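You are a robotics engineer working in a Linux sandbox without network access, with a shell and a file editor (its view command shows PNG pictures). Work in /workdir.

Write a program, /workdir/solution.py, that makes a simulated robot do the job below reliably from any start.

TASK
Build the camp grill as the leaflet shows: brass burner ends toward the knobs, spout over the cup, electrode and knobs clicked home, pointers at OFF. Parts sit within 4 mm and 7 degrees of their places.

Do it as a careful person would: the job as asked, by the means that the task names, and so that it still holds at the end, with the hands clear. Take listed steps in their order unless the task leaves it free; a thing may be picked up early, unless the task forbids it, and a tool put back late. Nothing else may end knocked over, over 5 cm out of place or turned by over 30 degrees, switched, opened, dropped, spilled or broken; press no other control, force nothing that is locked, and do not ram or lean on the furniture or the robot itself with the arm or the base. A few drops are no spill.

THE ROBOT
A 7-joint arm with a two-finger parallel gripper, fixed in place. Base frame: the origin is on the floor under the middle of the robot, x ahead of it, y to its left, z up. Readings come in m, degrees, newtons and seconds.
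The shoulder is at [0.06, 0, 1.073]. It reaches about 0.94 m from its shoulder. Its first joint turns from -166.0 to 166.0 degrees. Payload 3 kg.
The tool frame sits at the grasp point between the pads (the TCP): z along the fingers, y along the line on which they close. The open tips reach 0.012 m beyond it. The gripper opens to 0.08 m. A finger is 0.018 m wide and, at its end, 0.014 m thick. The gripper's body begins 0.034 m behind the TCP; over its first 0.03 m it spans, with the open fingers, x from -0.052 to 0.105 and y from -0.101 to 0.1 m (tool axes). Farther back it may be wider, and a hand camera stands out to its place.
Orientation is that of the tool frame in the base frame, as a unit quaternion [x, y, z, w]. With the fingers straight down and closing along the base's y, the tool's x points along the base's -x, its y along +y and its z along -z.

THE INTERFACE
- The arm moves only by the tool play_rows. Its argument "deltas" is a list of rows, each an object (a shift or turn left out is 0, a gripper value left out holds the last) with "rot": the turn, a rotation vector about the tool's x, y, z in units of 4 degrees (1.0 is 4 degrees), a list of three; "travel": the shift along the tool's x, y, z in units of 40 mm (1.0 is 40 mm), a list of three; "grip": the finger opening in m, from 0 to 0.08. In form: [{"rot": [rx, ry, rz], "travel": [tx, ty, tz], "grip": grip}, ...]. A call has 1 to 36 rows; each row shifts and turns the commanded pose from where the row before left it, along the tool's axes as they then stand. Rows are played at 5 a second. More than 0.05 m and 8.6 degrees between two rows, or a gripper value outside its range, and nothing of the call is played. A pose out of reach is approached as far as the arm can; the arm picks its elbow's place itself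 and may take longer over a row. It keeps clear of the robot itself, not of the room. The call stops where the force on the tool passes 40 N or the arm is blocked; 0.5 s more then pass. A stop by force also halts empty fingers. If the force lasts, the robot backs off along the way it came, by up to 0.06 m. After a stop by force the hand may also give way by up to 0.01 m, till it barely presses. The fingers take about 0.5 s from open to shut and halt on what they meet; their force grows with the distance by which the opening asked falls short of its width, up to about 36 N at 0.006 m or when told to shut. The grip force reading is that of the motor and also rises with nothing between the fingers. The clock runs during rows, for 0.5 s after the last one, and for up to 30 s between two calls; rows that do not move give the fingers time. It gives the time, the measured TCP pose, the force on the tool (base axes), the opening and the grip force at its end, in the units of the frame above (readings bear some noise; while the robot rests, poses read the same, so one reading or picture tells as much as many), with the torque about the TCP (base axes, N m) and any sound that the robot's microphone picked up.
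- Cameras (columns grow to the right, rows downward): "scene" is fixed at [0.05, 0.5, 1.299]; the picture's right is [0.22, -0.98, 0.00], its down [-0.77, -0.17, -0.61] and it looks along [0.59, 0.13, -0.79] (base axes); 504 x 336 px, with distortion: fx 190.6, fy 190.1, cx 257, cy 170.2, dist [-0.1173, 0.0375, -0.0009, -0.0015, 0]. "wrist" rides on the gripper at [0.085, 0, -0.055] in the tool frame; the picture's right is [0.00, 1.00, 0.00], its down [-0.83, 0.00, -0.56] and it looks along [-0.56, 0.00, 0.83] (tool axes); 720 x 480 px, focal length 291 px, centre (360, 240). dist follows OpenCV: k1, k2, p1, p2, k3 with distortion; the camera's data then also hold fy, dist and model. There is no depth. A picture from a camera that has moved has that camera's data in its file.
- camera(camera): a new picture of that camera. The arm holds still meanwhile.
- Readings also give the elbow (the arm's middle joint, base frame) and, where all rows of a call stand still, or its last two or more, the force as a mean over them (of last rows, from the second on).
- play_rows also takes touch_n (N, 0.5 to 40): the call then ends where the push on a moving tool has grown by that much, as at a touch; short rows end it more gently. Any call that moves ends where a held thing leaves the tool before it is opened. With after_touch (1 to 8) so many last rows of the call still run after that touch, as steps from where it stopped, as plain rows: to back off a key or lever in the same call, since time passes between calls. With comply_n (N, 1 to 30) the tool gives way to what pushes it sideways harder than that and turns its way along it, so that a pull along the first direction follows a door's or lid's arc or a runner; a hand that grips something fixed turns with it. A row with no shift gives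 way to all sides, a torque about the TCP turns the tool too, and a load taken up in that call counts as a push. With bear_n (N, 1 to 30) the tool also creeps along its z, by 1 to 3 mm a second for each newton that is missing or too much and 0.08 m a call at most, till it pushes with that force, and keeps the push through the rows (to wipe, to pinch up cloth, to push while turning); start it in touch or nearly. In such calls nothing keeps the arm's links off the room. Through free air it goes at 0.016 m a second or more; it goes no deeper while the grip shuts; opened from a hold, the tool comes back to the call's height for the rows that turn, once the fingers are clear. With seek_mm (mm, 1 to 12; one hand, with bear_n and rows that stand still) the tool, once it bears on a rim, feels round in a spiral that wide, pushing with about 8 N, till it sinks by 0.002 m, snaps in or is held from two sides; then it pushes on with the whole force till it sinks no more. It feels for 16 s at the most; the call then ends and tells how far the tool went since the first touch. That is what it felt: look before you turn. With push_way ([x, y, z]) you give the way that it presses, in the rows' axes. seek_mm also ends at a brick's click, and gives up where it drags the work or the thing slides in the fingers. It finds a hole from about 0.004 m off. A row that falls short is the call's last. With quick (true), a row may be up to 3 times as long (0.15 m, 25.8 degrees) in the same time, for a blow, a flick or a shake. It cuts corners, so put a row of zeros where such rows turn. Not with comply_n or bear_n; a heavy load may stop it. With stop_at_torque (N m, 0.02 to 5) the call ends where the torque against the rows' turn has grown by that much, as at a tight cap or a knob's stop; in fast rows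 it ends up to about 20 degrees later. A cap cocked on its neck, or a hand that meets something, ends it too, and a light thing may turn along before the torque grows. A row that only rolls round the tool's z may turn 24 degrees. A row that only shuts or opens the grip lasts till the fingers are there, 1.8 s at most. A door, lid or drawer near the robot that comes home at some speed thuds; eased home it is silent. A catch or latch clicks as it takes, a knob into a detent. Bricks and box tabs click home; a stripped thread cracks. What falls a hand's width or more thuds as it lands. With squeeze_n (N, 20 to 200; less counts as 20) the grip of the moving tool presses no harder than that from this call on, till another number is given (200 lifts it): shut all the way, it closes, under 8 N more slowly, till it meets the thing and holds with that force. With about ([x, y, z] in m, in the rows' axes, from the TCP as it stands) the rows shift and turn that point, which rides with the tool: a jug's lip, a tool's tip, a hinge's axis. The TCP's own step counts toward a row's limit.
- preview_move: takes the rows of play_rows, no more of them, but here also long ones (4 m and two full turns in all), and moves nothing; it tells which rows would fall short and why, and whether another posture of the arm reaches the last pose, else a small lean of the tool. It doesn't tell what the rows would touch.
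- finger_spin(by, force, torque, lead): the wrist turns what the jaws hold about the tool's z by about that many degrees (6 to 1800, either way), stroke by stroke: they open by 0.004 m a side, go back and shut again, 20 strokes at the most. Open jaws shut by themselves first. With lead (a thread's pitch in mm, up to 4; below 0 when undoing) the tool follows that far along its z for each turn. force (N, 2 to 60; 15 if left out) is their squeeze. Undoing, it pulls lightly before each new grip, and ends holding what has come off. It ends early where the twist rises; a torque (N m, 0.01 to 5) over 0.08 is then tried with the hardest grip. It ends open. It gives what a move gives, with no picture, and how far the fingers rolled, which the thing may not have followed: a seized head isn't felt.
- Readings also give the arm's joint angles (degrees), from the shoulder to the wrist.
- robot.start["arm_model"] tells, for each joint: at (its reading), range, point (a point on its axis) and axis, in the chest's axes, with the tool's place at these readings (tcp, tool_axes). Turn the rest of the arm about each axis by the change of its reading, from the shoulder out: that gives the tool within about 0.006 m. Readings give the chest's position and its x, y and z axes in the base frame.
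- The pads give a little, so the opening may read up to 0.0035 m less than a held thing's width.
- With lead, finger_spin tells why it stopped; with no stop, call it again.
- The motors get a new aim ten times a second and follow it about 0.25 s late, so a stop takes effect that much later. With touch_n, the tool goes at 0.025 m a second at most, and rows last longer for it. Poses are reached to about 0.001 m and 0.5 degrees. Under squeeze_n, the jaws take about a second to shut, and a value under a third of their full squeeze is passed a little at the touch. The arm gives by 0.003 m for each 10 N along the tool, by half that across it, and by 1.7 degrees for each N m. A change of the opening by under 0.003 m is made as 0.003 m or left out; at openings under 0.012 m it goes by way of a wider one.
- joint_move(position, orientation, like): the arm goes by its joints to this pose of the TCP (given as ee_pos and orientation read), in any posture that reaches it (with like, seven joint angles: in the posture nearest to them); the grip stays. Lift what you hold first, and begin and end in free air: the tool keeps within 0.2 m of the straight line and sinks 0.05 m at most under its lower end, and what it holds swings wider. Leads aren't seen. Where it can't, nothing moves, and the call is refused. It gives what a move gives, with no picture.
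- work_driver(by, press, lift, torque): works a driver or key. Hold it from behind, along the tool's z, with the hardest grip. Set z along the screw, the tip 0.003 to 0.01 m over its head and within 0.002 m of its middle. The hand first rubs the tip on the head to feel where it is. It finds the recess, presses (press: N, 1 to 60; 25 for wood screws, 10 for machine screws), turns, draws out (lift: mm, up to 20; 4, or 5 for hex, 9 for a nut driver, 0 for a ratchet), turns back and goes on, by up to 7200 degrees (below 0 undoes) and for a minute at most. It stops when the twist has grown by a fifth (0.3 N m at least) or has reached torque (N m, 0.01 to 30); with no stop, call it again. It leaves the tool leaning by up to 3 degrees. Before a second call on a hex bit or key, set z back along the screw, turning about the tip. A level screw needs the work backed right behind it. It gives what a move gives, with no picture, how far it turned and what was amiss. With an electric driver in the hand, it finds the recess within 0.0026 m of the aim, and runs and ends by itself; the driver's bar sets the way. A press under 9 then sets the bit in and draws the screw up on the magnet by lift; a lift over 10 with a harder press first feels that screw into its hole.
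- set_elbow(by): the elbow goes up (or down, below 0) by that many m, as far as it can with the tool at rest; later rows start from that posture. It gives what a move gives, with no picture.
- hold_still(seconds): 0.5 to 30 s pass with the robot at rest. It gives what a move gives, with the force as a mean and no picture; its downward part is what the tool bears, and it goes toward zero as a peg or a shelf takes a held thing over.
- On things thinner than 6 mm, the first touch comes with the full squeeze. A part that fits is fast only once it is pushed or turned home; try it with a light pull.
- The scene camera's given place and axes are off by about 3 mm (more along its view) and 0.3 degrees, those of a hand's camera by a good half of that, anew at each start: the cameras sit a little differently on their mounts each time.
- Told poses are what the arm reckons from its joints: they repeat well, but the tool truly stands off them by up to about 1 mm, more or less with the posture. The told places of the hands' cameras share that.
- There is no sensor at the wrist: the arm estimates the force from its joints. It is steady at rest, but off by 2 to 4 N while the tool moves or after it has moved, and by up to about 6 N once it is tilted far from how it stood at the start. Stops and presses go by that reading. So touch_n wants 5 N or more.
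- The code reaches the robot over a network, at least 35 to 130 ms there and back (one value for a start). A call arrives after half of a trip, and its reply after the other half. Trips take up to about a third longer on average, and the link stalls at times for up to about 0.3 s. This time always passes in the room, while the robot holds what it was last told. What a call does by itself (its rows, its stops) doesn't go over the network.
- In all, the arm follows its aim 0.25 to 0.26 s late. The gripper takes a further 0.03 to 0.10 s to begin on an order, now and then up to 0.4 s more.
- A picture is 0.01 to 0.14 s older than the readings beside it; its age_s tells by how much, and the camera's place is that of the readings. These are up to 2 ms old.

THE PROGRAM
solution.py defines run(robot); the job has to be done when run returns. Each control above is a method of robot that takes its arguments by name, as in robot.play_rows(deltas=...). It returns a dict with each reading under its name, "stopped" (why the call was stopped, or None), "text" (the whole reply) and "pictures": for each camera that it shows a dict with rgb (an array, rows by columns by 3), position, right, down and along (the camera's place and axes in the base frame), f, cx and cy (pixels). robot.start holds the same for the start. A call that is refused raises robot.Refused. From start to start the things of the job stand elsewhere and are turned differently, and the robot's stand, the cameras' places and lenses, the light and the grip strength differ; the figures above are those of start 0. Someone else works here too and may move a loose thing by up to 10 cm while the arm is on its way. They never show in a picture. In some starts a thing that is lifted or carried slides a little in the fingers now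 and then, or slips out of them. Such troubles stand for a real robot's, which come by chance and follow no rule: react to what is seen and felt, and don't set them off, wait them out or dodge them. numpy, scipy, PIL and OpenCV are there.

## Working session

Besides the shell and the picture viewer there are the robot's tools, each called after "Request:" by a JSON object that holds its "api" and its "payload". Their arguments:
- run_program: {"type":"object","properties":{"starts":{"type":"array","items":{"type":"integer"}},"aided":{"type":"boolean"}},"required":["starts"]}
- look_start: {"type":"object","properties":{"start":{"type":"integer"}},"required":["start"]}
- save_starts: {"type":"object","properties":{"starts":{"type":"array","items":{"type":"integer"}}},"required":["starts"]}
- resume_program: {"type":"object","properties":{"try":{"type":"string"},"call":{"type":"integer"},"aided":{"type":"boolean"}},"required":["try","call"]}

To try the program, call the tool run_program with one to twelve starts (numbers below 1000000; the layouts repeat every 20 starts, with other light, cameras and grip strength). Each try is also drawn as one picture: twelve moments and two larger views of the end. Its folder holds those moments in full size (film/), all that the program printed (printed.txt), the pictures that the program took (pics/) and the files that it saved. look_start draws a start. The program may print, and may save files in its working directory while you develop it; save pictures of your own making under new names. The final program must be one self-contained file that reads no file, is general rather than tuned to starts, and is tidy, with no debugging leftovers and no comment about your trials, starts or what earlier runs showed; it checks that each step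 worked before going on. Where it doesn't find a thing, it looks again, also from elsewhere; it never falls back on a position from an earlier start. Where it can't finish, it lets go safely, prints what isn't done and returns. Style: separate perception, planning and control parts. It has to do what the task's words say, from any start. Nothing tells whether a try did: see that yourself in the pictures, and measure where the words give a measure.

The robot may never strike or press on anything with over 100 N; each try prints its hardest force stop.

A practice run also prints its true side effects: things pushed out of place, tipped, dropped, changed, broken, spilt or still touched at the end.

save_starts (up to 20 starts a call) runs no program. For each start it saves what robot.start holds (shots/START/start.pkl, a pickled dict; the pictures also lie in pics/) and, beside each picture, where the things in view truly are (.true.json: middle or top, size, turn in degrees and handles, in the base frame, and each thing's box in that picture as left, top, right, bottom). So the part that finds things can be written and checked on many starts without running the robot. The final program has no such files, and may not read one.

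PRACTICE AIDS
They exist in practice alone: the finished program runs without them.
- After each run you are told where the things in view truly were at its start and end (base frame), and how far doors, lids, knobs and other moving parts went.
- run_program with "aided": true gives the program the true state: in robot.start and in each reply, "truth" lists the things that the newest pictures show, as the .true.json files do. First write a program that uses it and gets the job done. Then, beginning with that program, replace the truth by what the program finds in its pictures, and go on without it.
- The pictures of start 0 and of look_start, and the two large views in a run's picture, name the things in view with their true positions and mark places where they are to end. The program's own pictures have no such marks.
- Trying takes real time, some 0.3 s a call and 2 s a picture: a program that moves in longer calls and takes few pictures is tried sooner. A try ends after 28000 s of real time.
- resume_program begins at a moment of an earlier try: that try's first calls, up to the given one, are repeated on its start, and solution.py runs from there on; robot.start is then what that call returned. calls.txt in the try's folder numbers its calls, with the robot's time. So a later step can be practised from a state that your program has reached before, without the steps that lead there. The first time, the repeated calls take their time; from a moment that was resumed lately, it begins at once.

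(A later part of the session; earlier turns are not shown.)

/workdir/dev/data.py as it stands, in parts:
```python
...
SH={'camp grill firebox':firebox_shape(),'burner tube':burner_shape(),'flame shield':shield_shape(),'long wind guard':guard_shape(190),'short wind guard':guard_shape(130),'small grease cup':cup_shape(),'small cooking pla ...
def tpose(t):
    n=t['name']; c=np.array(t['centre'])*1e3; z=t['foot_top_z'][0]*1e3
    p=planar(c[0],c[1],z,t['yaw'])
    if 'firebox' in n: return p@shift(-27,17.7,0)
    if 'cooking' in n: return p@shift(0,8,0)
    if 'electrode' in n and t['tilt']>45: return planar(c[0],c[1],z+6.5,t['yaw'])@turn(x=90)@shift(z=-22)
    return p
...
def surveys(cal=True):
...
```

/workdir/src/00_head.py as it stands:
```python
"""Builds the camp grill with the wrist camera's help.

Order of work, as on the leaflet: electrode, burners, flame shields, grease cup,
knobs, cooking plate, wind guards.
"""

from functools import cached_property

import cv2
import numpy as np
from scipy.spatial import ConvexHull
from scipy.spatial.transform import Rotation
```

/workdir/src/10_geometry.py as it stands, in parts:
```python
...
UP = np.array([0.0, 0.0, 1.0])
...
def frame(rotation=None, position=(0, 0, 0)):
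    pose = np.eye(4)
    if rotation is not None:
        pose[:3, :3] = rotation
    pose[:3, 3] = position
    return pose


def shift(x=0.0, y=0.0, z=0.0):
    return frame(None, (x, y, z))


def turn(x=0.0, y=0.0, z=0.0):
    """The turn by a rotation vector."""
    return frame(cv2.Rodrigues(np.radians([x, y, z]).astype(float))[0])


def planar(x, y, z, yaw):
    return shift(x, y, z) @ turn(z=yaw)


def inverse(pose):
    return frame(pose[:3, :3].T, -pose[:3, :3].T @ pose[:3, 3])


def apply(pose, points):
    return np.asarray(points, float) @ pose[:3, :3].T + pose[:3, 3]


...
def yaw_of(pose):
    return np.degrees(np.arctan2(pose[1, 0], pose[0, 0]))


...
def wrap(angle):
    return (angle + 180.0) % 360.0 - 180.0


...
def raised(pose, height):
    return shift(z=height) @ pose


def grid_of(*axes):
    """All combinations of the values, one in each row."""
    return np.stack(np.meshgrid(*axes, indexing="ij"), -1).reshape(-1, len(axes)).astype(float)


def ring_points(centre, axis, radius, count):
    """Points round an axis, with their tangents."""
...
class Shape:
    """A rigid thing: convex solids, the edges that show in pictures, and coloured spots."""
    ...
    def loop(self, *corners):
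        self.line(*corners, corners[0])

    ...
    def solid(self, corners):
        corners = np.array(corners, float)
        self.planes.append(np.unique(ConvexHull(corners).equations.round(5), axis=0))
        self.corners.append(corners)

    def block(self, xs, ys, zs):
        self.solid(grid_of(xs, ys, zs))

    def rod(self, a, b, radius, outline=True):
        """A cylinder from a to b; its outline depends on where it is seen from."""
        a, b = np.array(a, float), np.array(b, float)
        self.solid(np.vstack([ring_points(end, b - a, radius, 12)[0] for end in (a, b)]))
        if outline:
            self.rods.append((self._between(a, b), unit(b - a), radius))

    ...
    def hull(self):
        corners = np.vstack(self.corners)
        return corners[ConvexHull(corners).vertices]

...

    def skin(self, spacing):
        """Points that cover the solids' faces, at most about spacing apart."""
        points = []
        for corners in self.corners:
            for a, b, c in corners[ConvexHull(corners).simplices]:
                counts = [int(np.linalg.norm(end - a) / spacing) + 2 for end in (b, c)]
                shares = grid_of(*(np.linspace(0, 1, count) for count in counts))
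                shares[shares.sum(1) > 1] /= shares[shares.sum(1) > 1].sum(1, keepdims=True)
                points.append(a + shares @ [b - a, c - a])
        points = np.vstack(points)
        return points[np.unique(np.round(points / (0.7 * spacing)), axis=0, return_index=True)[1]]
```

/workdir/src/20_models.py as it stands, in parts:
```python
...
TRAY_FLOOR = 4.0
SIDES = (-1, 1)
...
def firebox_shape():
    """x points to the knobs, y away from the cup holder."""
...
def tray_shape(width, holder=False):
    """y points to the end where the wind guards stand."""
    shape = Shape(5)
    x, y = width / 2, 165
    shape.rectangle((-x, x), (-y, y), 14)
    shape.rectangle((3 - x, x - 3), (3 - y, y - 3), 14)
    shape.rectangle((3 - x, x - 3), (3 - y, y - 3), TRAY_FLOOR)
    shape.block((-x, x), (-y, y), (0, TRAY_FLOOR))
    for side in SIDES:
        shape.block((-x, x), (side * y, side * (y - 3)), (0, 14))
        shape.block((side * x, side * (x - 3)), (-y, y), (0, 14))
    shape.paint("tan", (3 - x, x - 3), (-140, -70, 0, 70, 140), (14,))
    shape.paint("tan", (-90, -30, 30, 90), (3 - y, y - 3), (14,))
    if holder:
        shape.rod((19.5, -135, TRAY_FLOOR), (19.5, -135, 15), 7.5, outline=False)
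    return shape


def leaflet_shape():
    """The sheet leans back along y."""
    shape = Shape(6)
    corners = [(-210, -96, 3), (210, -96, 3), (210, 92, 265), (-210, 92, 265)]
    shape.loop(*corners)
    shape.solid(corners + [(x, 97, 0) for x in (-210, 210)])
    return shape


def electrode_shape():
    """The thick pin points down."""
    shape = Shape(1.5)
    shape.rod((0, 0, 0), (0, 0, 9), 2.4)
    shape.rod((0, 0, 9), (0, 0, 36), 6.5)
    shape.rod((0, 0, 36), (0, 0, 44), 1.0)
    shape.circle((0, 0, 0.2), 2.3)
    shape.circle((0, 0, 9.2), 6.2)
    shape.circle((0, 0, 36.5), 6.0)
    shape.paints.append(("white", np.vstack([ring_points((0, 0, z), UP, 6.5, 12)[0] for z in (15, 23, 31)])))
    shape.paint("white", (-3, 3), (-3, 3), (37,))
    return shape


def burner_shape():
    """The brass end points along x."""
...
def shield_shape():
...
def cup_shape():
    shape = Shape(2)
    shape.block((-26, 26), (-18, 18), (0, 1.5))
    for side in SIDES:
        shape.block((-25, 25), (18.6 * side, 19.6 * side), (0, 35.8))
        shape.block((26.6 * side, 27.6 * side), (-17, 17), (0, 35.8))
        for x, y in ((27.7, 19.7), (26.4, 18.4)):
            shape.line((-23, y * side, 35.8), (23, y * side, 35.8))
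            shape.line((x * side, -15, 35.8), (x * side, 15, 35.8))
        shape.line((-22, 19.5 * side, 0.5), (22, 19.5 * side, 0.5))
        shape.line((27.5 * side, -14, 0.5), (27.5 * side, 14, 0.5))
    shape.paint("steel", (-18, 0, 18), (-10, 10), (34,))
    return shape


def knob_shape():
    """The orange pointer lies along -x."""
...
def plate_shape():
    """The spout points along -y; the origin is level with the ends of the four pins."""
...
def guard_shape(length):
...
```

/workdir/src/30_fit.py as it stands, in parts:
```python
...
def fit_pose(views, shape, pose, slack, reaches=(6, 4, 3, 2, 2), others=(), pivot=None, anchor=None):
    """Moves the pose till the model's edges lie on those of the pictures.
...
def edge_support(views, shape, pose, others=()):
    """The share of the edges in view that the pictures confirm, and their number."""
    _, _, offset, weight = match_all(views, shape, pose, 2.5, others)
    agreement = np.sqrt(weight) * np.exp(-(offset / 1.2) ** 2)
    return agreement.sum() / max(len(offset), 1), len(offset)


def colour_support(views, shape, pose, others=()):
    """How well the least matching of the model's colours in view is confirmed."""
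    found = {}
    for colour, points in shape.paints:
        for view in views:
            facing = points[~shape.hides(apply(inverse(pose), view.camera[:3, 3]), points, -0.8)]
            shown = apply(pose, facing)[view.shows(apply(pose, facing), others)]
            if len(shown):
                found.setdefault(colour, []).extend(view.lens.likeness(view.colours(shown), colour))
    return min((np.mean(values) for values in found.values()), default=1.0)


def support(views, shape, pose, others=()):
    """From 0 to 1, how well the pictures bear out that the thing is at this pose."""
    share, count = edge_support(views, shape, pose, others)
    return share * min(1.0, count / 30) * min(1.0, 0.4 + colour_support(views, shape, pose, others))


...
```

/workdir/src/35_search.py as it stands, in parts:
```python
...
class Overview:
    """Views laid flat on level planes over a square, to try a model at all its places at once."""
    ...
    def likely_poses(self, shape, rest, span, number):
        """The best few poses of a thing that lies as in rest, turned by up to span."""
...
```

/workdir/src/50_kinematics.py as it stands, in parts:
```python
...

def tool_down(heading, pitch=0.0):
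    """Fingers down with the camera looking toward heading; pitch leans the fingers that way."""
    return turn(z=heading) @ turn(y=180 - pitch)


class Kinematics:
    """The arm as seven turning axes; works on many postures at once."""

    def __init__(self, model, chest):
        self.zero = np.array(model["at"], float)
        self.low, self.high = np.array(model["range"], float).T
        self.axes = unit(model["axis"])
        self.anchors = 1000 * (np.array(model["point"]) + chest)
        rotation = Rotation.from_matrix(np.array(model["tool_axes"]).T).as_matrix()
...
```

View /workdir/tmp/a.png

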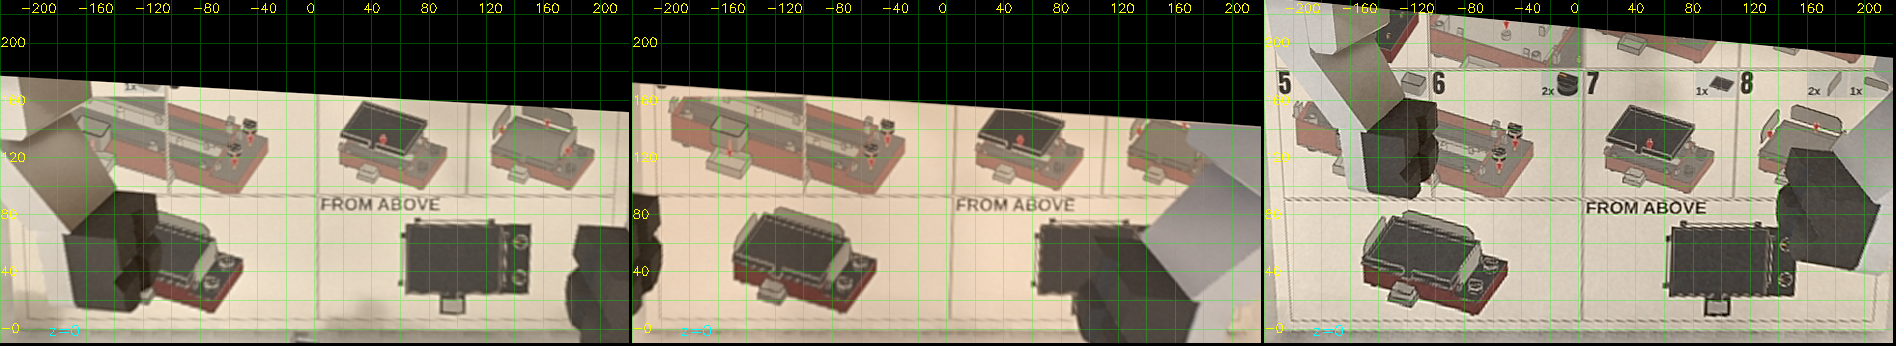

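```bash
cd /workdir; python3 - <<'E'
s=open('src/20_models.py').read()
a=s.index('def leaflet_shape'); b=s.index('def electrode_shape')
s=s[:a]+'''def leaflet_shape():
    """The sheet leans back along y; two dark drawings lie near its lower edge."""
    shape = Shape(6)
    sheet = shift(0, -96, 3) @ turn(x=54.3)
    corners = apply(sheet, [(-210, 0, 0), (210, 0, 0), (210, 322, 0), (-210, 322, 0)])
    shape.loop(*corners)
    shape.loop(*apply(sheet, [(62, 25, 0), (148, 25, 0), (148, 73, 0), (62, 73, 0)]))
    shape.solid([*corners, (-210, 97, 0), (210, 97, 0)])
    shape.paints.append(("dark", apply(sheet, grid_of((-120, -100, 75, 95, 115), (55,), (0,)))))
    shape.paints.append(("white", apply(sheet, grid_of((-185, -30, 30, 185), (25, 55), (0,)))))
    return shape


'''+s[b:]
open('src/20_models.py','w').write(s)
s=open('src/10_geometry.py').read()
s=s.replace('''    def skin(self, spacing):''','''    def touches(self, points, margin):
        """Whether any of the points lies in the solids, grown by margin."""
        return any(((planes[:, :3] @ points.T + planes[:, 3:]).max(0) < margin).any() for planes in self.planes)

    def skin(self, spacing):''')
open('src/10_geometry.py','w').write(s)
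E
cat > src/25_kinds.py <<'E'
# ----------------------------------------------------------------------------
# Models: how each kind of thing rests, is gripped and is seated
# ----------------------------------------------------------------------------

def tool_down(heading, pitch=0.0):
    """Fingers down with the camera looking toward heading; pitch leans the fingers that way."""
    return turn(z=heading) @ turn(y=180 - pitch)


@dataclass(eq=False)
class Grip:
    tool: np.ndarray            # the tool's pose in the part's frame
    width: float
    cost: float = 0.0


@dataclass(eq=False)
class Kind:
    name: str
    shape: Shape
    count: int = 1
    span: float = 360.0         # the turn after which it looks the same
    rests: tuple = (frame(),)   # how it may lie on a level top
    grips: tuple = ()
    seats: tuple = ()           # its places in the firebox's frame
    entry: float = 0.0          # how far above its seat it meets its guides
    push: float = 0.0           # the force that clicks it home


def pinches(points, headings, width, pitches=(0,), cost=0.0, reach_cost=0.01):
    """Grips from above; those near the part's middle and with an upright tool cost least."""
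    return [Grip(shift(*point) @ tool_down(heading, pitch), width,
                 cost + reach_cost * np.hypot(*point[:2]) + abs(pitch) / 30)
            for point in points for heading in headings for pitch in pitches]


ALONG_Y, ALONG_X, ALL_ROUND = (0, 180), (90, 270), range(0, 360, 30)
LEANS = (0, -10, 10, -20, 20)
ON_ITS_SIDE = shift(0, 22, 6.5) @ turn(x=90)


def electrode_grips():
    lying = [Grip(inverse(ON_ITS_SIDE) @ shift(0, -along, 11.5 + abs(pitch) / 7) @ tool_down(90, pitch), 13,
                  abs(pitch) / 30 + abs(along - 2) / 10)
             for along in (2, 6, -2) for pitch in (0, -10, 10, 20)]
    return pinches([(0, 0, 28)], ALL_ROUND, 13, (0, -15, 15)) + lying


def guard_kind(name, length, seats):
    points = grid_of(np.linspace(22 - length / 2, length / 2 - 22, 7), (0,), (61,))
    return Kind(name, guard_shape(length), len(seats), 180, seats=seats, entry=25,
                grips=pinches(points, ALONG_Y, 2.8, LEANS + (-30, 30, -40, 40)))


FIREBOX = Kind("firebox", firebox_shape())
LEAFLET = Kind("leaflet", leaflet_shape())
BURNER_TRAY = Kind("burner tray", tray_shape(260), span=180)
PLATE_TRAY = Kind("plate tray", tray_shape(270, holder=True), span=180)
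ELECTRODE = Kind("electrode", electrode_shape(), rests=(shift(z=2), ON_ITS_SIDE), grips=electrode_grips(),
                 seats=(shift(0, 0, 23),), entry=9, push=25)
BURNER = Kind("burner", burner_shape(), 2, seats=tuple(shift(0, 45 * side, 28.5) for side in SIDES), entry=11,
              grips=pinches(grid_of((0, -20, 20, -40, 40), (0,), (16,)), ALONG_Y, 20, LEANS))
SHIELD = Kind("flame shield", shield_shape(), 2, 180, seats=tuple(shift(0, 45 * side, 52) for side in SIDES), entry=10,
              grips=pinches(grid_of((0, -25, 25, -50, 50), (0,), (12,)), ALONG_Y, 40)
              + pinches(grid_of((0, -25, 25, -50, 50), (0,), (13.5,)), ALONG_Y, 40, (-10, 10)))
CUP = Kind("grease cup", cup_shape(), span=180, seats=(shift(0, -118, 29),), entry=16,
           grips=pinches([(0, 0, 31)], ALONG_X, 55.2, LEANS)
           + pinches([(-27, 0, 31), (27, 0, 31)], ALONG_X, 1.2, LEANS, 1.0)
           + pinches([(0, -19, 31), (0, 19, 31)], ALONG_Y, 1.2, LEANS, 1.0))
KNOB = Kind("knob", knob_shape(), 2, seats=tuple(shift(165, 45 * side, 60) for side in SIDES), entry=15, push=25,
            grips=pinches([(0, 0, 27)], ALONG_Y, 11) + pinches([(0, 0, 14)], ALL_ROUND, 33, cost=1.5))
PLATE = Kind("cooking plate", plate_shape(), seats=(shift(0, 0, 73),), entry=9,
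             grips=pinches([(0, 86.1, 24.5), (-24, -86.1, 24.5), (24, -86.1, 24.5)], ALONG_Y, 3.4, reach_cost=0.05)
             + pinches([(-116, 0, 24.5), (116, 0, 24.5)], ALONG_X, 3.4, reach_cost=0.05))
SHORT_GUARD = guard_kind("short wind guard", 130, tuple(planar(127.5 * end, 0, 57, 90) for end in SIDES))
LONG_GUARD = guard_kind("long wind guard", 190, (shift(0, 97.5, 57),))

ORDER = (ELECTRODE, BURNER, SHIELD, CUP, KNOB, PLATE, SHORT_GUARD, LONG_GUARD)
E
python3 - <<'E'
s=open('/workdir/src/50_kinematics.py').read()
a=s.index('def tool_down'); b=s.index('class Kinematics'); open('/workdir/src/50_kinematics.py','w').write(s[:a]+s[b:])
s=open('/workdir/src/00_head.py').read()
open('/workdir/src/00_head.py','w').write(s.replace('from functools','from dataclasses import dataclass\nfrom functools'))
s=open('/workdir/src/35_search.py').read()
s+='''

RESTING = (6, 6, 1.5, 0.1, 0.1, 4)


def overlap(shape, a, b):
    """Whether a thing at pose b would have its middle within one at pose a."""
    middle = apply(inverse(a) @ b, shape.middle)
    return bool(((middle > shape.hull.min(0) - 4) & (middle < shape.hull.max(0) + 4)).all())


def candidates(overview, kind, floor, others, number=6):
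    """Poses at which a thing of this kind may rest on the floor, with their support, best first."""
    found = []
    for rest in kind.rests:
        for pose in overview.likely_poses(kind.shape, raised(rest, floor), kind.span, number):
            pose = fit_pose(overview.views, kind.shape, pose, RESTING, (2 * overview.cell, 4, 3, 2), others)
            found.append((support(overview.views, kind.shape, pose, others), pose))
    distinct = []
    for quality, pose in sorted(found, key=lambda entry: -entry[0]):
        if not any(overlap(kind.shape, better, pose) for _, better in distinct):
            distinct.append((quality, pose))
    return distinct
'''
open('/workdir/src/35_search.py','w').write(s)
s=open('/workdir/dev/data.py').read()
a=s.index('SH={'); b=s.index('def tpose')
s=s[:a]+'''KD={'camp grill firebox':FIREBOX,'burner tube':BURNER,'flame shield':SHIELD,'long wind guard':LONG_GUARD,'short wind guard':SHORT_GUARD,'small grease cup':CUP,'small cooking plate':PLATE,'camp grill knob':KNOB,'white spark electrode':ELECTRODE,'camp grill leaflet':LEAFLET,'burner tray':BURNER_TRAY,'camp grill plate tray':PLATE_TRAY}
SH={n:k.shape for n,k in KD.items()}
'''+s[b:]
open('/workdir/dev/data.py','w').write(s)
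E
cat > tmp/t5.py <<'E'
import sys; sys.path.insert(0,'dev')
from data import *
cv2.setNumThreads(1)
D=list(surveys())
for d,V,T in D[int(sys.argv[1])::2]:
    V=V[:6]; oth=[]; out=[]; t0=time.time(); P={}
    big=Overview(V,(400,380),620,4.0)
    def do(ov,k,floor,n=6):
        C=candidates(ov,k,floor,oth,n); tr=[p for nm,p in T if KD[nm] is k]; o=''
        for i,(q,p) in enumerate(C[:k.count+1]):
            e=min((np.linalg.norm(apply(p,k.shape.middle)-apply(t,k.shape.middle)),abs((wrap(yaw_of(p)-yaw_of(t))+k.span/2)%k.span-k.span/2) if k is not ELECTRODE else np.degrees(np.arccos(p[:3,2]@t[:3,2]))) for t in tr)
            ok=e[0]<4 and e[1]<6
            o+=('' if i<k.count else '/')+f'{q*100:.0f}'+('' if ok==(i<k.count) else f'!!({e[0]:.0f},{e[1]:.0f})')+' '
            if i<k.count: oth.append((k.shape,p)); P[k]=p
        out.append(k.name[:2]+k.name[-2:]+' '+o)
    for k in (FIREBOX,LEAFLET,PLATE_TRAY,BURNER_TRAY): do(big,k,740,4)
    t1=time.time()
    ov=Overview(V,P[PLATE_TRAY][:3,3],300,2.0)
    for k in (PLATE,LONG_GUARD,CUP,KNOB,ELECTRODE): do(ov,k,744)
    ov=Overview(V,P[BURNER_TRAY][:3,3],300,2.0)
    for k in (SHIELD,BURNER,SHORT_GUARD): do(ov,k,744,8)
    print(d[-7:],'%.0f+%.0fs'%(t1-t0,time.time()-t1),'|'.join(out),flush=True)
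E
export OMP_NUM_THREADS=1 OPENBLAS_NUM_THREADS=1; python3 tmp/t5.py 0 > tmp/o0 2>&1 & python3 tmp/t5.py 1 > tmp/o1 2>&1; wait; cat tmp/o0 tmp/o1
```

```text
start20 7+8s fiox 79 |leet 81 /26 |play 62 /44 |buay 68 /40 |cote 86 |lord 35!!(370,0) /34 |grup 81 /60 |knob 84 82 /16 |elde 78!!(2,179) /47 |flld 87 87 /35 |buer 83 81 /35 |shrd 52!!(239,86) 39!!(266,3) /33 
start24 6+8s fiox 85 |leet 76 /28 |play 67!!(650,0) /58!!(0,0) |buay 75 /53 |cote 40!!(728,2) |lord 56!!(708,0) /45 |grup 28!!(558,65) /25 |knob 44!!(612,178) 16!!(809,115) /16 |elde 60!!(563,90) /58 |flld 95 94 /38 |buer 85 43!!(23,20) /21 |shrd 55!!(168,0) 50!!(251,1) /47 
start12 6+7s fiox 83 /10 |leet 69 /31 |play 64 /48 |buay 75 /53 |cote 83 |lord 76!!(354,0) /66 |grup 84 /43 |knob 77 76 /35 |elde 73!!(93,0) /71!!(1,0) |flld 91 90 |buer 83 74 /37 |shrd 70!!(261,0) 64!!(236,0) /38 
start15 6+8s fiox 74 /11 |leet 69 /40 |play 60 /46 |buay 62 /42 |cote 78 |lord 40!!(303,3) /35 |grup 79 /33 |knob 79 78 /15 |elde 76!!(67,12) /73 |flld 81 78 /32 |buer 79 64 /44 |shrd 58!!(278,0) 54!!(294,90) /32 
start18 6+8s fiox 85 |leet 75!!(4,0) /14 |play 66 /42 |buay 73 /57 |cote 80 |lord 84 /60 |grup 82 /27 |knob 81 76 /14 |elde 73 /46 |flld 92 88 /37 |buer 81 74 /36 |shrd 60!!(276,0) 57!!(168,0) /45 
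_start6 6+8s fiox 79 /12 |leet 79 /23 |play 60 /40 |buay 64 /46 |cote 80 |lord 59!!(365,0) /56 |grup 78 /27 |knob 78 76 /13 |elde 77 /58 |flld 91 85 /39 |buer 85 84 /35 |shrd 77!!(238,1) 55!!(331,0) /51 
start23 6+8s fiox 78 |leet 96!!(668,82) /76!!(3,0) |play 49 /41 |buay 63 /41 |cote 83 |lord 43!!(372,0) /23 |grup 77 /26 |knob 79 79 /12 |elde 74 /40 |flld 86 81 /32 |buer 86 83 /29 |shrd 37!!(352,0) 33!!(212,86) /31 
start27 6+8s fiox 72 |leet 65!!(8,0) /17 |play 61 /50 |buay 58 /44 |cote 76 |lord 43!!(206,90) /43 |grup 76 /40 |knob 77 70 /11 |elde 78 /58 |flld 85 80 /65 |buer 85 84 /33 |shrd 55!!(190,0) 48!!(264,3) /34 
start13 6+8s fiox 85 |leet 76 /17 |play 71 /52 |buay 80 /42 |cote 85 |lord 73!!(327,8) /67 |grup 85 /58 |knob 82 78 /46 |elde 69 /50 |flld 90 84 /25 |buer 81 72 /15 |shrd 70!!(333,2) 61!!(270,0) /41 
start17 6+7s fiox 69 /6 |leet 95!!(531,88) /68!!(3,0) |play 59!!(650,0) /48!!(1,0) |buay 34!!(645,1) /28 |cote 26!!(644,0) |lord 54!!(694,0) /44 |grup 30!!(645,0) /23 |knob 13!!(588,92) 10!!(580,22) /9 |elde 50!!(535,0) /49 |flld 43!!(758,90) 32!!(644,0) /29 |buer 15!!(795,90) 15!!(674,180) /14 |shrd 67!!(404,0) 56!!(939,5) /46 
_start2 6+8s fiox 71 /11 |leet 71 /53 |play 51 /45 |buay 69 |cote 71 |lord 51!!(296,1) /46 |grup 69 /37 |knob 77 74 /32 |elde 73 /61 |flld 81 81 /54 |buer 79 73 /38 |shrd 88!!(352,2) 54!!(271,1) /49 
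_start9 6+8s fiox 82 /6 |leet 74 /15 |play 56 /44 |buay 73 |cote 82 |lord 67!!(346,9) /53 |grup 78 /27 |knob 80 75 /14 |elde 64!!(3,180) /60 |flld 88 82 /35 |buer 79 77 /32 |shrd 43!!(271,2) 42!!(278,88) /27 
```

```bash
cd /workdir; python3 - <<'E'
s=open('/workdir/src/35_search.py').read()
a=s.index('def candidates')
s=s[:a]+'''def half_turned(shape, pose):
    pivot = shift(*apply(pose, shape.middle))
    return pivot @ turn(z=180) @ inverse(pivot) @ pose


def crowded(shape, pose, others):
    """Whether a thing at this pose would reach well into one of the others."""
    points = apply(pose, shape.middle + 0.8 * (shape.points - shape.middle))
    return any(other.touches(apply(inverse(place), points), -0.8) for other, place in others)


def ranked(views, kind, guesses, others, reach=4):
    """The guesses fitted to the views, as (support, pose), best first and each place once."""
    found = []
    for pose in guesses:
        pose = fit_pose(views, kind.shape, pose, RESTING, (reach, 4, 3, 2), others)
        if not crowded(kind.shape, pose, others):
            found.append((support(views, kind.shape, pose, others), pose))
    distinct = []
    for quality, pose in sorted(found, key=lambda entry: -entry[0]):
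        if not any(overlap(kind.shape, better, pose) for _, better in distinct):
            distinct.append((quality, pose))
    return distinct


def candidates(overview, kind, floor, others, number=6):
    """Where in the overview a thing of this kind may rest on a top at the height floor."""
    guesses = [pose for rest in kind.rests
               for pose in overview.likely_poses(kind.shape, raised(rest, floor), kind.span, number)]
    if kind.span > 180:
        guesses += [half_turned(kind.shape, pose) for pose in guesses]
    return ranked(overview.views, kind, guesses, others, 2 * overview.cell)
'''
open('/workdir/src/35_search.py','w').write(s)
s=open('/workdir/src/30_fit.py').read()
s=s.replace('''    return min((np.mean(values) for values in found.values()), default=1.0)''','''    return min((np.mean(values) for values in found.values()), default=0.0 if shape.paints else 1.0)''')
s=s.replace('''    share, count = edge_support(views, shape, pose, others)
    return share * min(1.0, count / 30) * min''','''    share, count = edge_support(views, shape, pose, others)
    return share * min(1.0, 4 * count / len(shape.points)) * min''')
open('/workdir/src/30_fit.py','w').write(s)
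E
cat > tmp/t5.py <<'E'
import sys; sys.path.insert(0,'dev')
from data import *
cv2.setNumThreads(1)
D=list(surveys())
for d,V,T in D[int(sys.argv[1])::2]:
    V=V[:6]; oth=[]; out=[]; t0=time.time(); P={}
    big=Overview(V,(400,380),620,4.0)
    def do(ov,k,floor,n=6,C=None):
        C=C or candidates(ov,k,floor,oth,n); tr=[p for nm,p in T if KD[nm] is k]; o=''
        for i,(q,p) in enumerate(C[:k.count+1]):
            e=min((np.linalg.norm(apply(p,k.shape.middle)-apply(t,k.shape.middle)),abs((wrap(yaw_of(p)-yaw_of(t))+k.span/2)%k.span-k.span/2) if k is not ELECTRODE else np.degrees(np.arccos(p[:3,2]@t[:3,2]))) for t in tr)
            ok=e[0]<4 and e[1]<6
            o+=('' if i<k.count else '/')+f'{q*100:.0f}'+('' if ok==(i<k.count) else f'!!({e[0]:.0f},{e[1]:.0f})')+' '
            if i<k.count: oth.append((k.shape,p)); P[k]=p
        out.append(k.name[:2]+k.name[-2:]+' '+o)
    for k in (FIREBOX,LEAFLET): do(big,k,740,4)
    A=candidates(big,PLATE_TRAY,740,oth,4); B=candidates(big,BURNER_TRAY,740,oth,4)
    a,b=max(((a,b) for a in A for b in B if not overlap(PLATE_TRAY.shape,a[1],b[1])),key=lambda ab:ab[0][0]+ab[1][0])
    do(big,PLATE_TRAY,0,C=[a]); do(big,BURNER_TRAY,0,C=[b])
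    for k in (PLATE_TRAY,BURNER_TRAY):
        if P[k][:2,1]@P[k][:2,3]<0: P[k][:]=P[k]@turn(z=180)
    t1=time.time()
    ov=Overview(V,P[PLATE_TRAY][:3,3],300,2.0)
    do(ov,LONG_GUARD,0,C=ranked(V,LONG_GUARD,[P[PLATE_TRAY]@shift(0,142,4)],oth))
    for k in (PLATE,CUP,KNOB,ELECTRODE): do(ov,k,744)
    ov=Overview(V,P[BURNER_TRAY][:3,3],300,2.0)
    do(ov,SHORT_GUARD,0,C=ranked(V,SHORT_GUARD,[P[BURNER_TRAY]@shift(-20,142,4),P[BURNER_TRAY]@shift(20,105,4)],oth))
    for k in (SHIELD,BURNER): do(ov,k,744,8)
    print(d[-7:],'%.0f+%.0fs'%(t1-t0,time.time()-t1),'|'.join(out),flush=True)
E
export OMP_NUM_THREADS=1 OPENBLAS_NUM_THREADS=1; python3 tmp/t5.py 0 > tmp/o0 2>&1 & python3 tmp/t5.py 1 > tmp/o1 2>&1; wait; cat tmp/o0 tmp/o1
```

```text
start20 7+8s fiox 79 |leet 81 /26 |play 62 |buay 68 |lord 79 |cote 86 |grup 81 /60 |knob 84 82 |elde 78!!(2,179) /49 |shrd 82 68 |flld 87 87 /35 |buer 83 81 /35 
start24 6+7s fiox 85 |leet 76 /28 |play 58 |buay 77 |lord 88 |cote 88 |grup 81 /26 |knob 84 80 /15 |elde 78 /41 |shrd 88 76 |flld 91 89 /39 |buer 81 74 /37 
start12 6+7s fiox 83 /10 |leet 69 /17 |play 64 |buay 75 |lord 79 |cote 83 |grup 84 /43 |knob 77 76 /15 |elde 73!!(93,0) /52 |shrd 87 79 |flld 91 90 |buer 83 74 /37 
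start15 7+8s fiox 74 /11 |leet 69 /40 |play 60 |buay 62 |lord 81 |cote 78 |grup 80 /33 |knob 78 78 |elde 79 /58 |shrd 74 69 |flld 81 78 /32 |buer 79 64 /44 
start18 7+8s fiox 85 |leet 75!!(4,0) /9 |play 66 |buay 73 |lord 83 |cote 80 |grup 82 /27 |knob 81 76 /13 |elde 55!!(70,90) /46 |shrd 87 78 |flld 92 88 /37 |buer 81 74 /36 
_start6 7+8s fiox 79 /12 |leet 79 /14 |play 60 |buay 64 |lord 82 |cote 80 |grup 78 /27 |knob 78 76 /13 |elde 58!!(91,0) /36 |shrd 85 70 |flld 91 85 /39 |buer 85 84 /35 
Traceback (most recent call last):
  File "/workdir/tmp/t5.py", line 18, in <module>
    a,b=max(((a,b) for a in A for b in B if not overlap(PLATE_TRAY.shape,a[1],b[1])),key=lambda ab:ab[0][0]+ab[1][0])
        ~~~^^^^^^^^^^^^^^^^^^^^^^^^^^^^^^^^^^^^^^^^^^^^^^^^^^^^^^^^^^^^^^^^^^^^^^^^^^^^^^^^^^^^^^^^^^^^^^^^^^^^^^^^^^
ValueError: max() iterable argument is empty
```

```bash
cd /workdir; python3 - <<'E'
s=open('src/20_models.py').read()
s=s.replace('''    shape.block((-26, 26), (-18, 18), (0, 1.5))
    for side in SIDES:
        shape.block((-25, 25), (18.6 * side, 19.6 * side), (0, 35.8))
        shape.block((26.6 * side, 27.6 * side), (-17, 17), (0, 35.8))
''','''    shape.solid([*grid_of((-25, 25), (-19.6, 19.6), (0, 35.8)), *grid_of((-27.6, 27.6), (-17, 17), (0, 35.8))])
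    for side in SIDES:
''').replace('(-10, 10), (34,))','(-10, 10), (35.8,))')
s=s.replace('''    if holder:
        shape.rod((19.5, -135, TRAY_FLOOR), (19.5, -135, 15), 7.5, outline=False)
''','''    if holder:
        for point in ring_points((19.5, -135, 0), UP, 6.2, 12)[0]:
            shape.block(point[0] + (-1.5, 1.5), point[1] + (-1.5, 1.5), (TRAY_FLOOR, 15))
''').replace("point[0] + (-1.5, 1.5), point[1] + (-1.5, 1.5)","(x - 1.5, x + 1.5), (y - 1.5, y + 1.5)").replace("for point in ring_points((19.5, -135, 0), UP, 6.2, 12)[0]:","for x, y, _ in ring_points((19.5, -135, 0), UP, 6.2, 8)[0]:")
open('src/20_models.py','w').write(s)
E
cat > tmp/t6.py <<'E'
import sys; sys.path.insert(0,'dev')
from data import *
for d,V,T in surveys():
    if d[-2:] not in ('23','17','27'): continue
    V=V[:6]; big=Overview(V,(400,380),620,4.0)
    t=[p for n,p in T if 'leaf' in n][0]; print(d,t[:3,3],yaw_of(t))
    for q,p in candidates(big,LEAFLET,740,[],4)[:3]: print('  ',round(q,2),p[:3,3],round(yaw_of(p)),edge_support(V,LEAFLET.shape,p),colour_support(V,LEAFLET.shape,p))
E
python3 tmp/t6.py
```

```text
009_start23 [744. 607. 740.] -37.0
   0.96 [650.21 -54.29 740.02] 45 (np.float64(0.9571614808128495), 175) 0.6366881
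   0.76 [742.66 607.51 742.92] -37 (np.float64(0.7634347717774351), 368) 1.0
   0.65 [802.4   97.78 740.03] 45 (np.float64(0.8664739269698446), 241) 0.3506919
009_start27 [789. 564. 740.] -38.0
   0.68 [794.21 559.37 740.04] -38 (np.float64(0.6767939184493094), 359) 1.0
   0.17 [663.29 418.05 740.27] 142 (np.float64(0.39053324793349464), 225) 0.027863655
   0.07 [817.09  98.35 739.06] -135 (np.float64(0.1543062286212939), 448) 0.065823704
010_start17 [578. 552. 740.] -43.0
   0.95 [759.49  52.51 740.09] 45 (np.float64(0.9512535949241844), 206) 0.64614576
   0.68 [577.79 551.92 743.45] -43 (np.float64(0.6787194695852288), 602) 1.0
```

```bash
cd /workdir; python3 - <<'E'
s=open('src/20_models.py').read()
s=s.replace('''    shape = Shape(6)
    sheet =''','''    shape = Shape(12)
    sheet =''').replace('''    shape.loop(*apply(sheet, [(62, 25, 0)''','''    shape.spacing = 3
    shape.loop(*apply(sheet, [(62, 25, 0)''')
s=s.replace('''    shape.paints.append(("white", apply(sheet''','''    shape.paints.append(("red", apply(sheet, [(-135, 34, 0), (-100, 24, 0), (-85, 20, 0), (-72, 17, 0)])))
    shape.paints.append(("white", apply(sheet''')
open('src/20_models.py','w').write(s)
E
python3 tmp/t6.py; export OMP_NUM_THREADS=1 OPENBLAS_NUM_THREADS=1; python3 tmp/t5.py 0 > tmp/o0 2>&1 & python3 tmp/t5.py 1 > tmp/o1 2>&1; wait; cat tmp/o0 tmp/o1
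```

```text
009_start23 [744. 607. 740.] -37.0
   0.72 [740.58 607.   744.38] -37 (np.float64(0.7194745113629017), 307) 0.98531795
   0.39 [818.39 113.72 740.03] 45 (np.float64(0.9769243622702398), 171) 3.2753887e-15
009_start27 [789. 564. 740.] -38.0
   0.68 [786.39 564.61 740.73] -38 (np.float64(0.678414208948288), 250) 0.8746394
   0.22 [673.68 271.84 738.29] -42 (np.float64(0.2923068524752859), 546) 0.34696943
010_start17 [578. 552. 740.] -43.0
   0.67 [576.46 551.97 744.63] -43 (np.float64(0.6660245554358961), 579) 0.8041258
   0.4 [823.66 116.42 740.09] 45 (np.float64(0.9903939796083688), 168) 2.1899937e-14
   0.38 [647.33 -59.29 740.07] 45 (np.float64(0.9509396784074412), 134) 1.7355893e-11
start20 7+8s fiox 79 |leet 80!!(4,0) /23 |play 62 |buay 68 |lord 79 |cote 86 |grup 81 /60 |knob 84 82 |elde 78!!(2,179) /49 |shrd 82 68 |flld 87 87 /35 |buer 83 81 /35 
start24 7+8s fiox 85 |leet 70!!(6,0) /16 |play 58 |buay 77 |lord 88 |cote 88 |grup 81 /26 |knob 84 80 /15 |elde 78 /41 |shrd 88 76 |flld 91 89 /39 |buer 81 74 /37 
start12 7+7s fiox 83 /10 |leet 69!!(6,0) /7 |play 64 |buay 75 |lord 79 |cote 83 |grup 84 /43 |knob 77 76 /15 |elde 76 /45 |shrd 87 79 |flld 91 90 |buer 83 74 /37 
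start15 7+8s fiox 74 /11 |leet 65!!(5,0) /35 |play 60 |buay 62 |lord 81 |cote 78 |grup 80 /33 |knob 78 78 |elde 80 /56 |shrd 74 69 |flld 81 78 /32 |buer 79 64 /44 
start18 7+8s fiox 85 |leet 71!!(7,0) /28 |play 66 |buay 73 |lord 83 |cote 80 |grup 82 /27 |knob 81 76 /13 |elde 76 /46 |shrd 87 78 |flld 92 88 /37 |buer 81 74 /36 
_start6 7+8s fiox 79 /12 |leet 75!!(6,0) /21 |play 60 |buay 64 |lord 82 |cote 80 |grup 78 /27 |knob 78 76 /13 |elde 81 /36 |shrd 85 70 |flld 91 85 /39 |buer 85 84 /35 
start23 7+8s fiox 78 |leet 72!!(6,0) /39 |play 49 |buay 64 |lord 71 |cote 83 |grup 75 /23 |knob 79 79 |elde 77 /36 |shrd 80 63 |flld 86 82 /33 |buer 86 84 /37 
start27 7+9s fiox 72 |leet 68 |play 61 |buay 58 |lord 68 |cote 76 |grup 76 /42 |knob 77 70 /11 |elde 78 /34 |shrd 84 66 |flld 85 80 /38 |buer 85 84 /33 
start13 7+8s fiox 85 |leet 72!!(6,0) /40 |play 71 |buay 80 |lord 83 |cote 85 |grup 85 /58 |knob 82 78 /14 |elde 79 /54 |shrd 84 81 |flld 90 84 /25 |buer 81 72 /16 
start17 7+8s fiox 69 /6 |leet 67!!(5,0) /40 |play 48 |buay 60 |lord 66 |cote 73 |grup 57 /41 |knob 75 69 /10 |elde 72 /48 |shrd 76 66 |flld 78 76 |buer 78 74 /21 
_start2 7+8s fiox 71 /11 |leet 68!!(5,0) /10 |play 51 |buay 69 |lord 77 |cote 71 |grup 71 /42 |knob 77 74 |elde 71!!(1,180) /48 |shrd 78 70 |flld 81 81 |buer 79 73 /38 
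_start9 7+8s fiox 82 /6 |leet 76!!(6,0) /11 |play 56 |buay 73 |lord 81 |cote 82 |grup 78 /27 |knob 80 75 /12 |elde 72 /37 |shrd 85 73 |flld 88 82 /35 |buer 79 77 /32 
```

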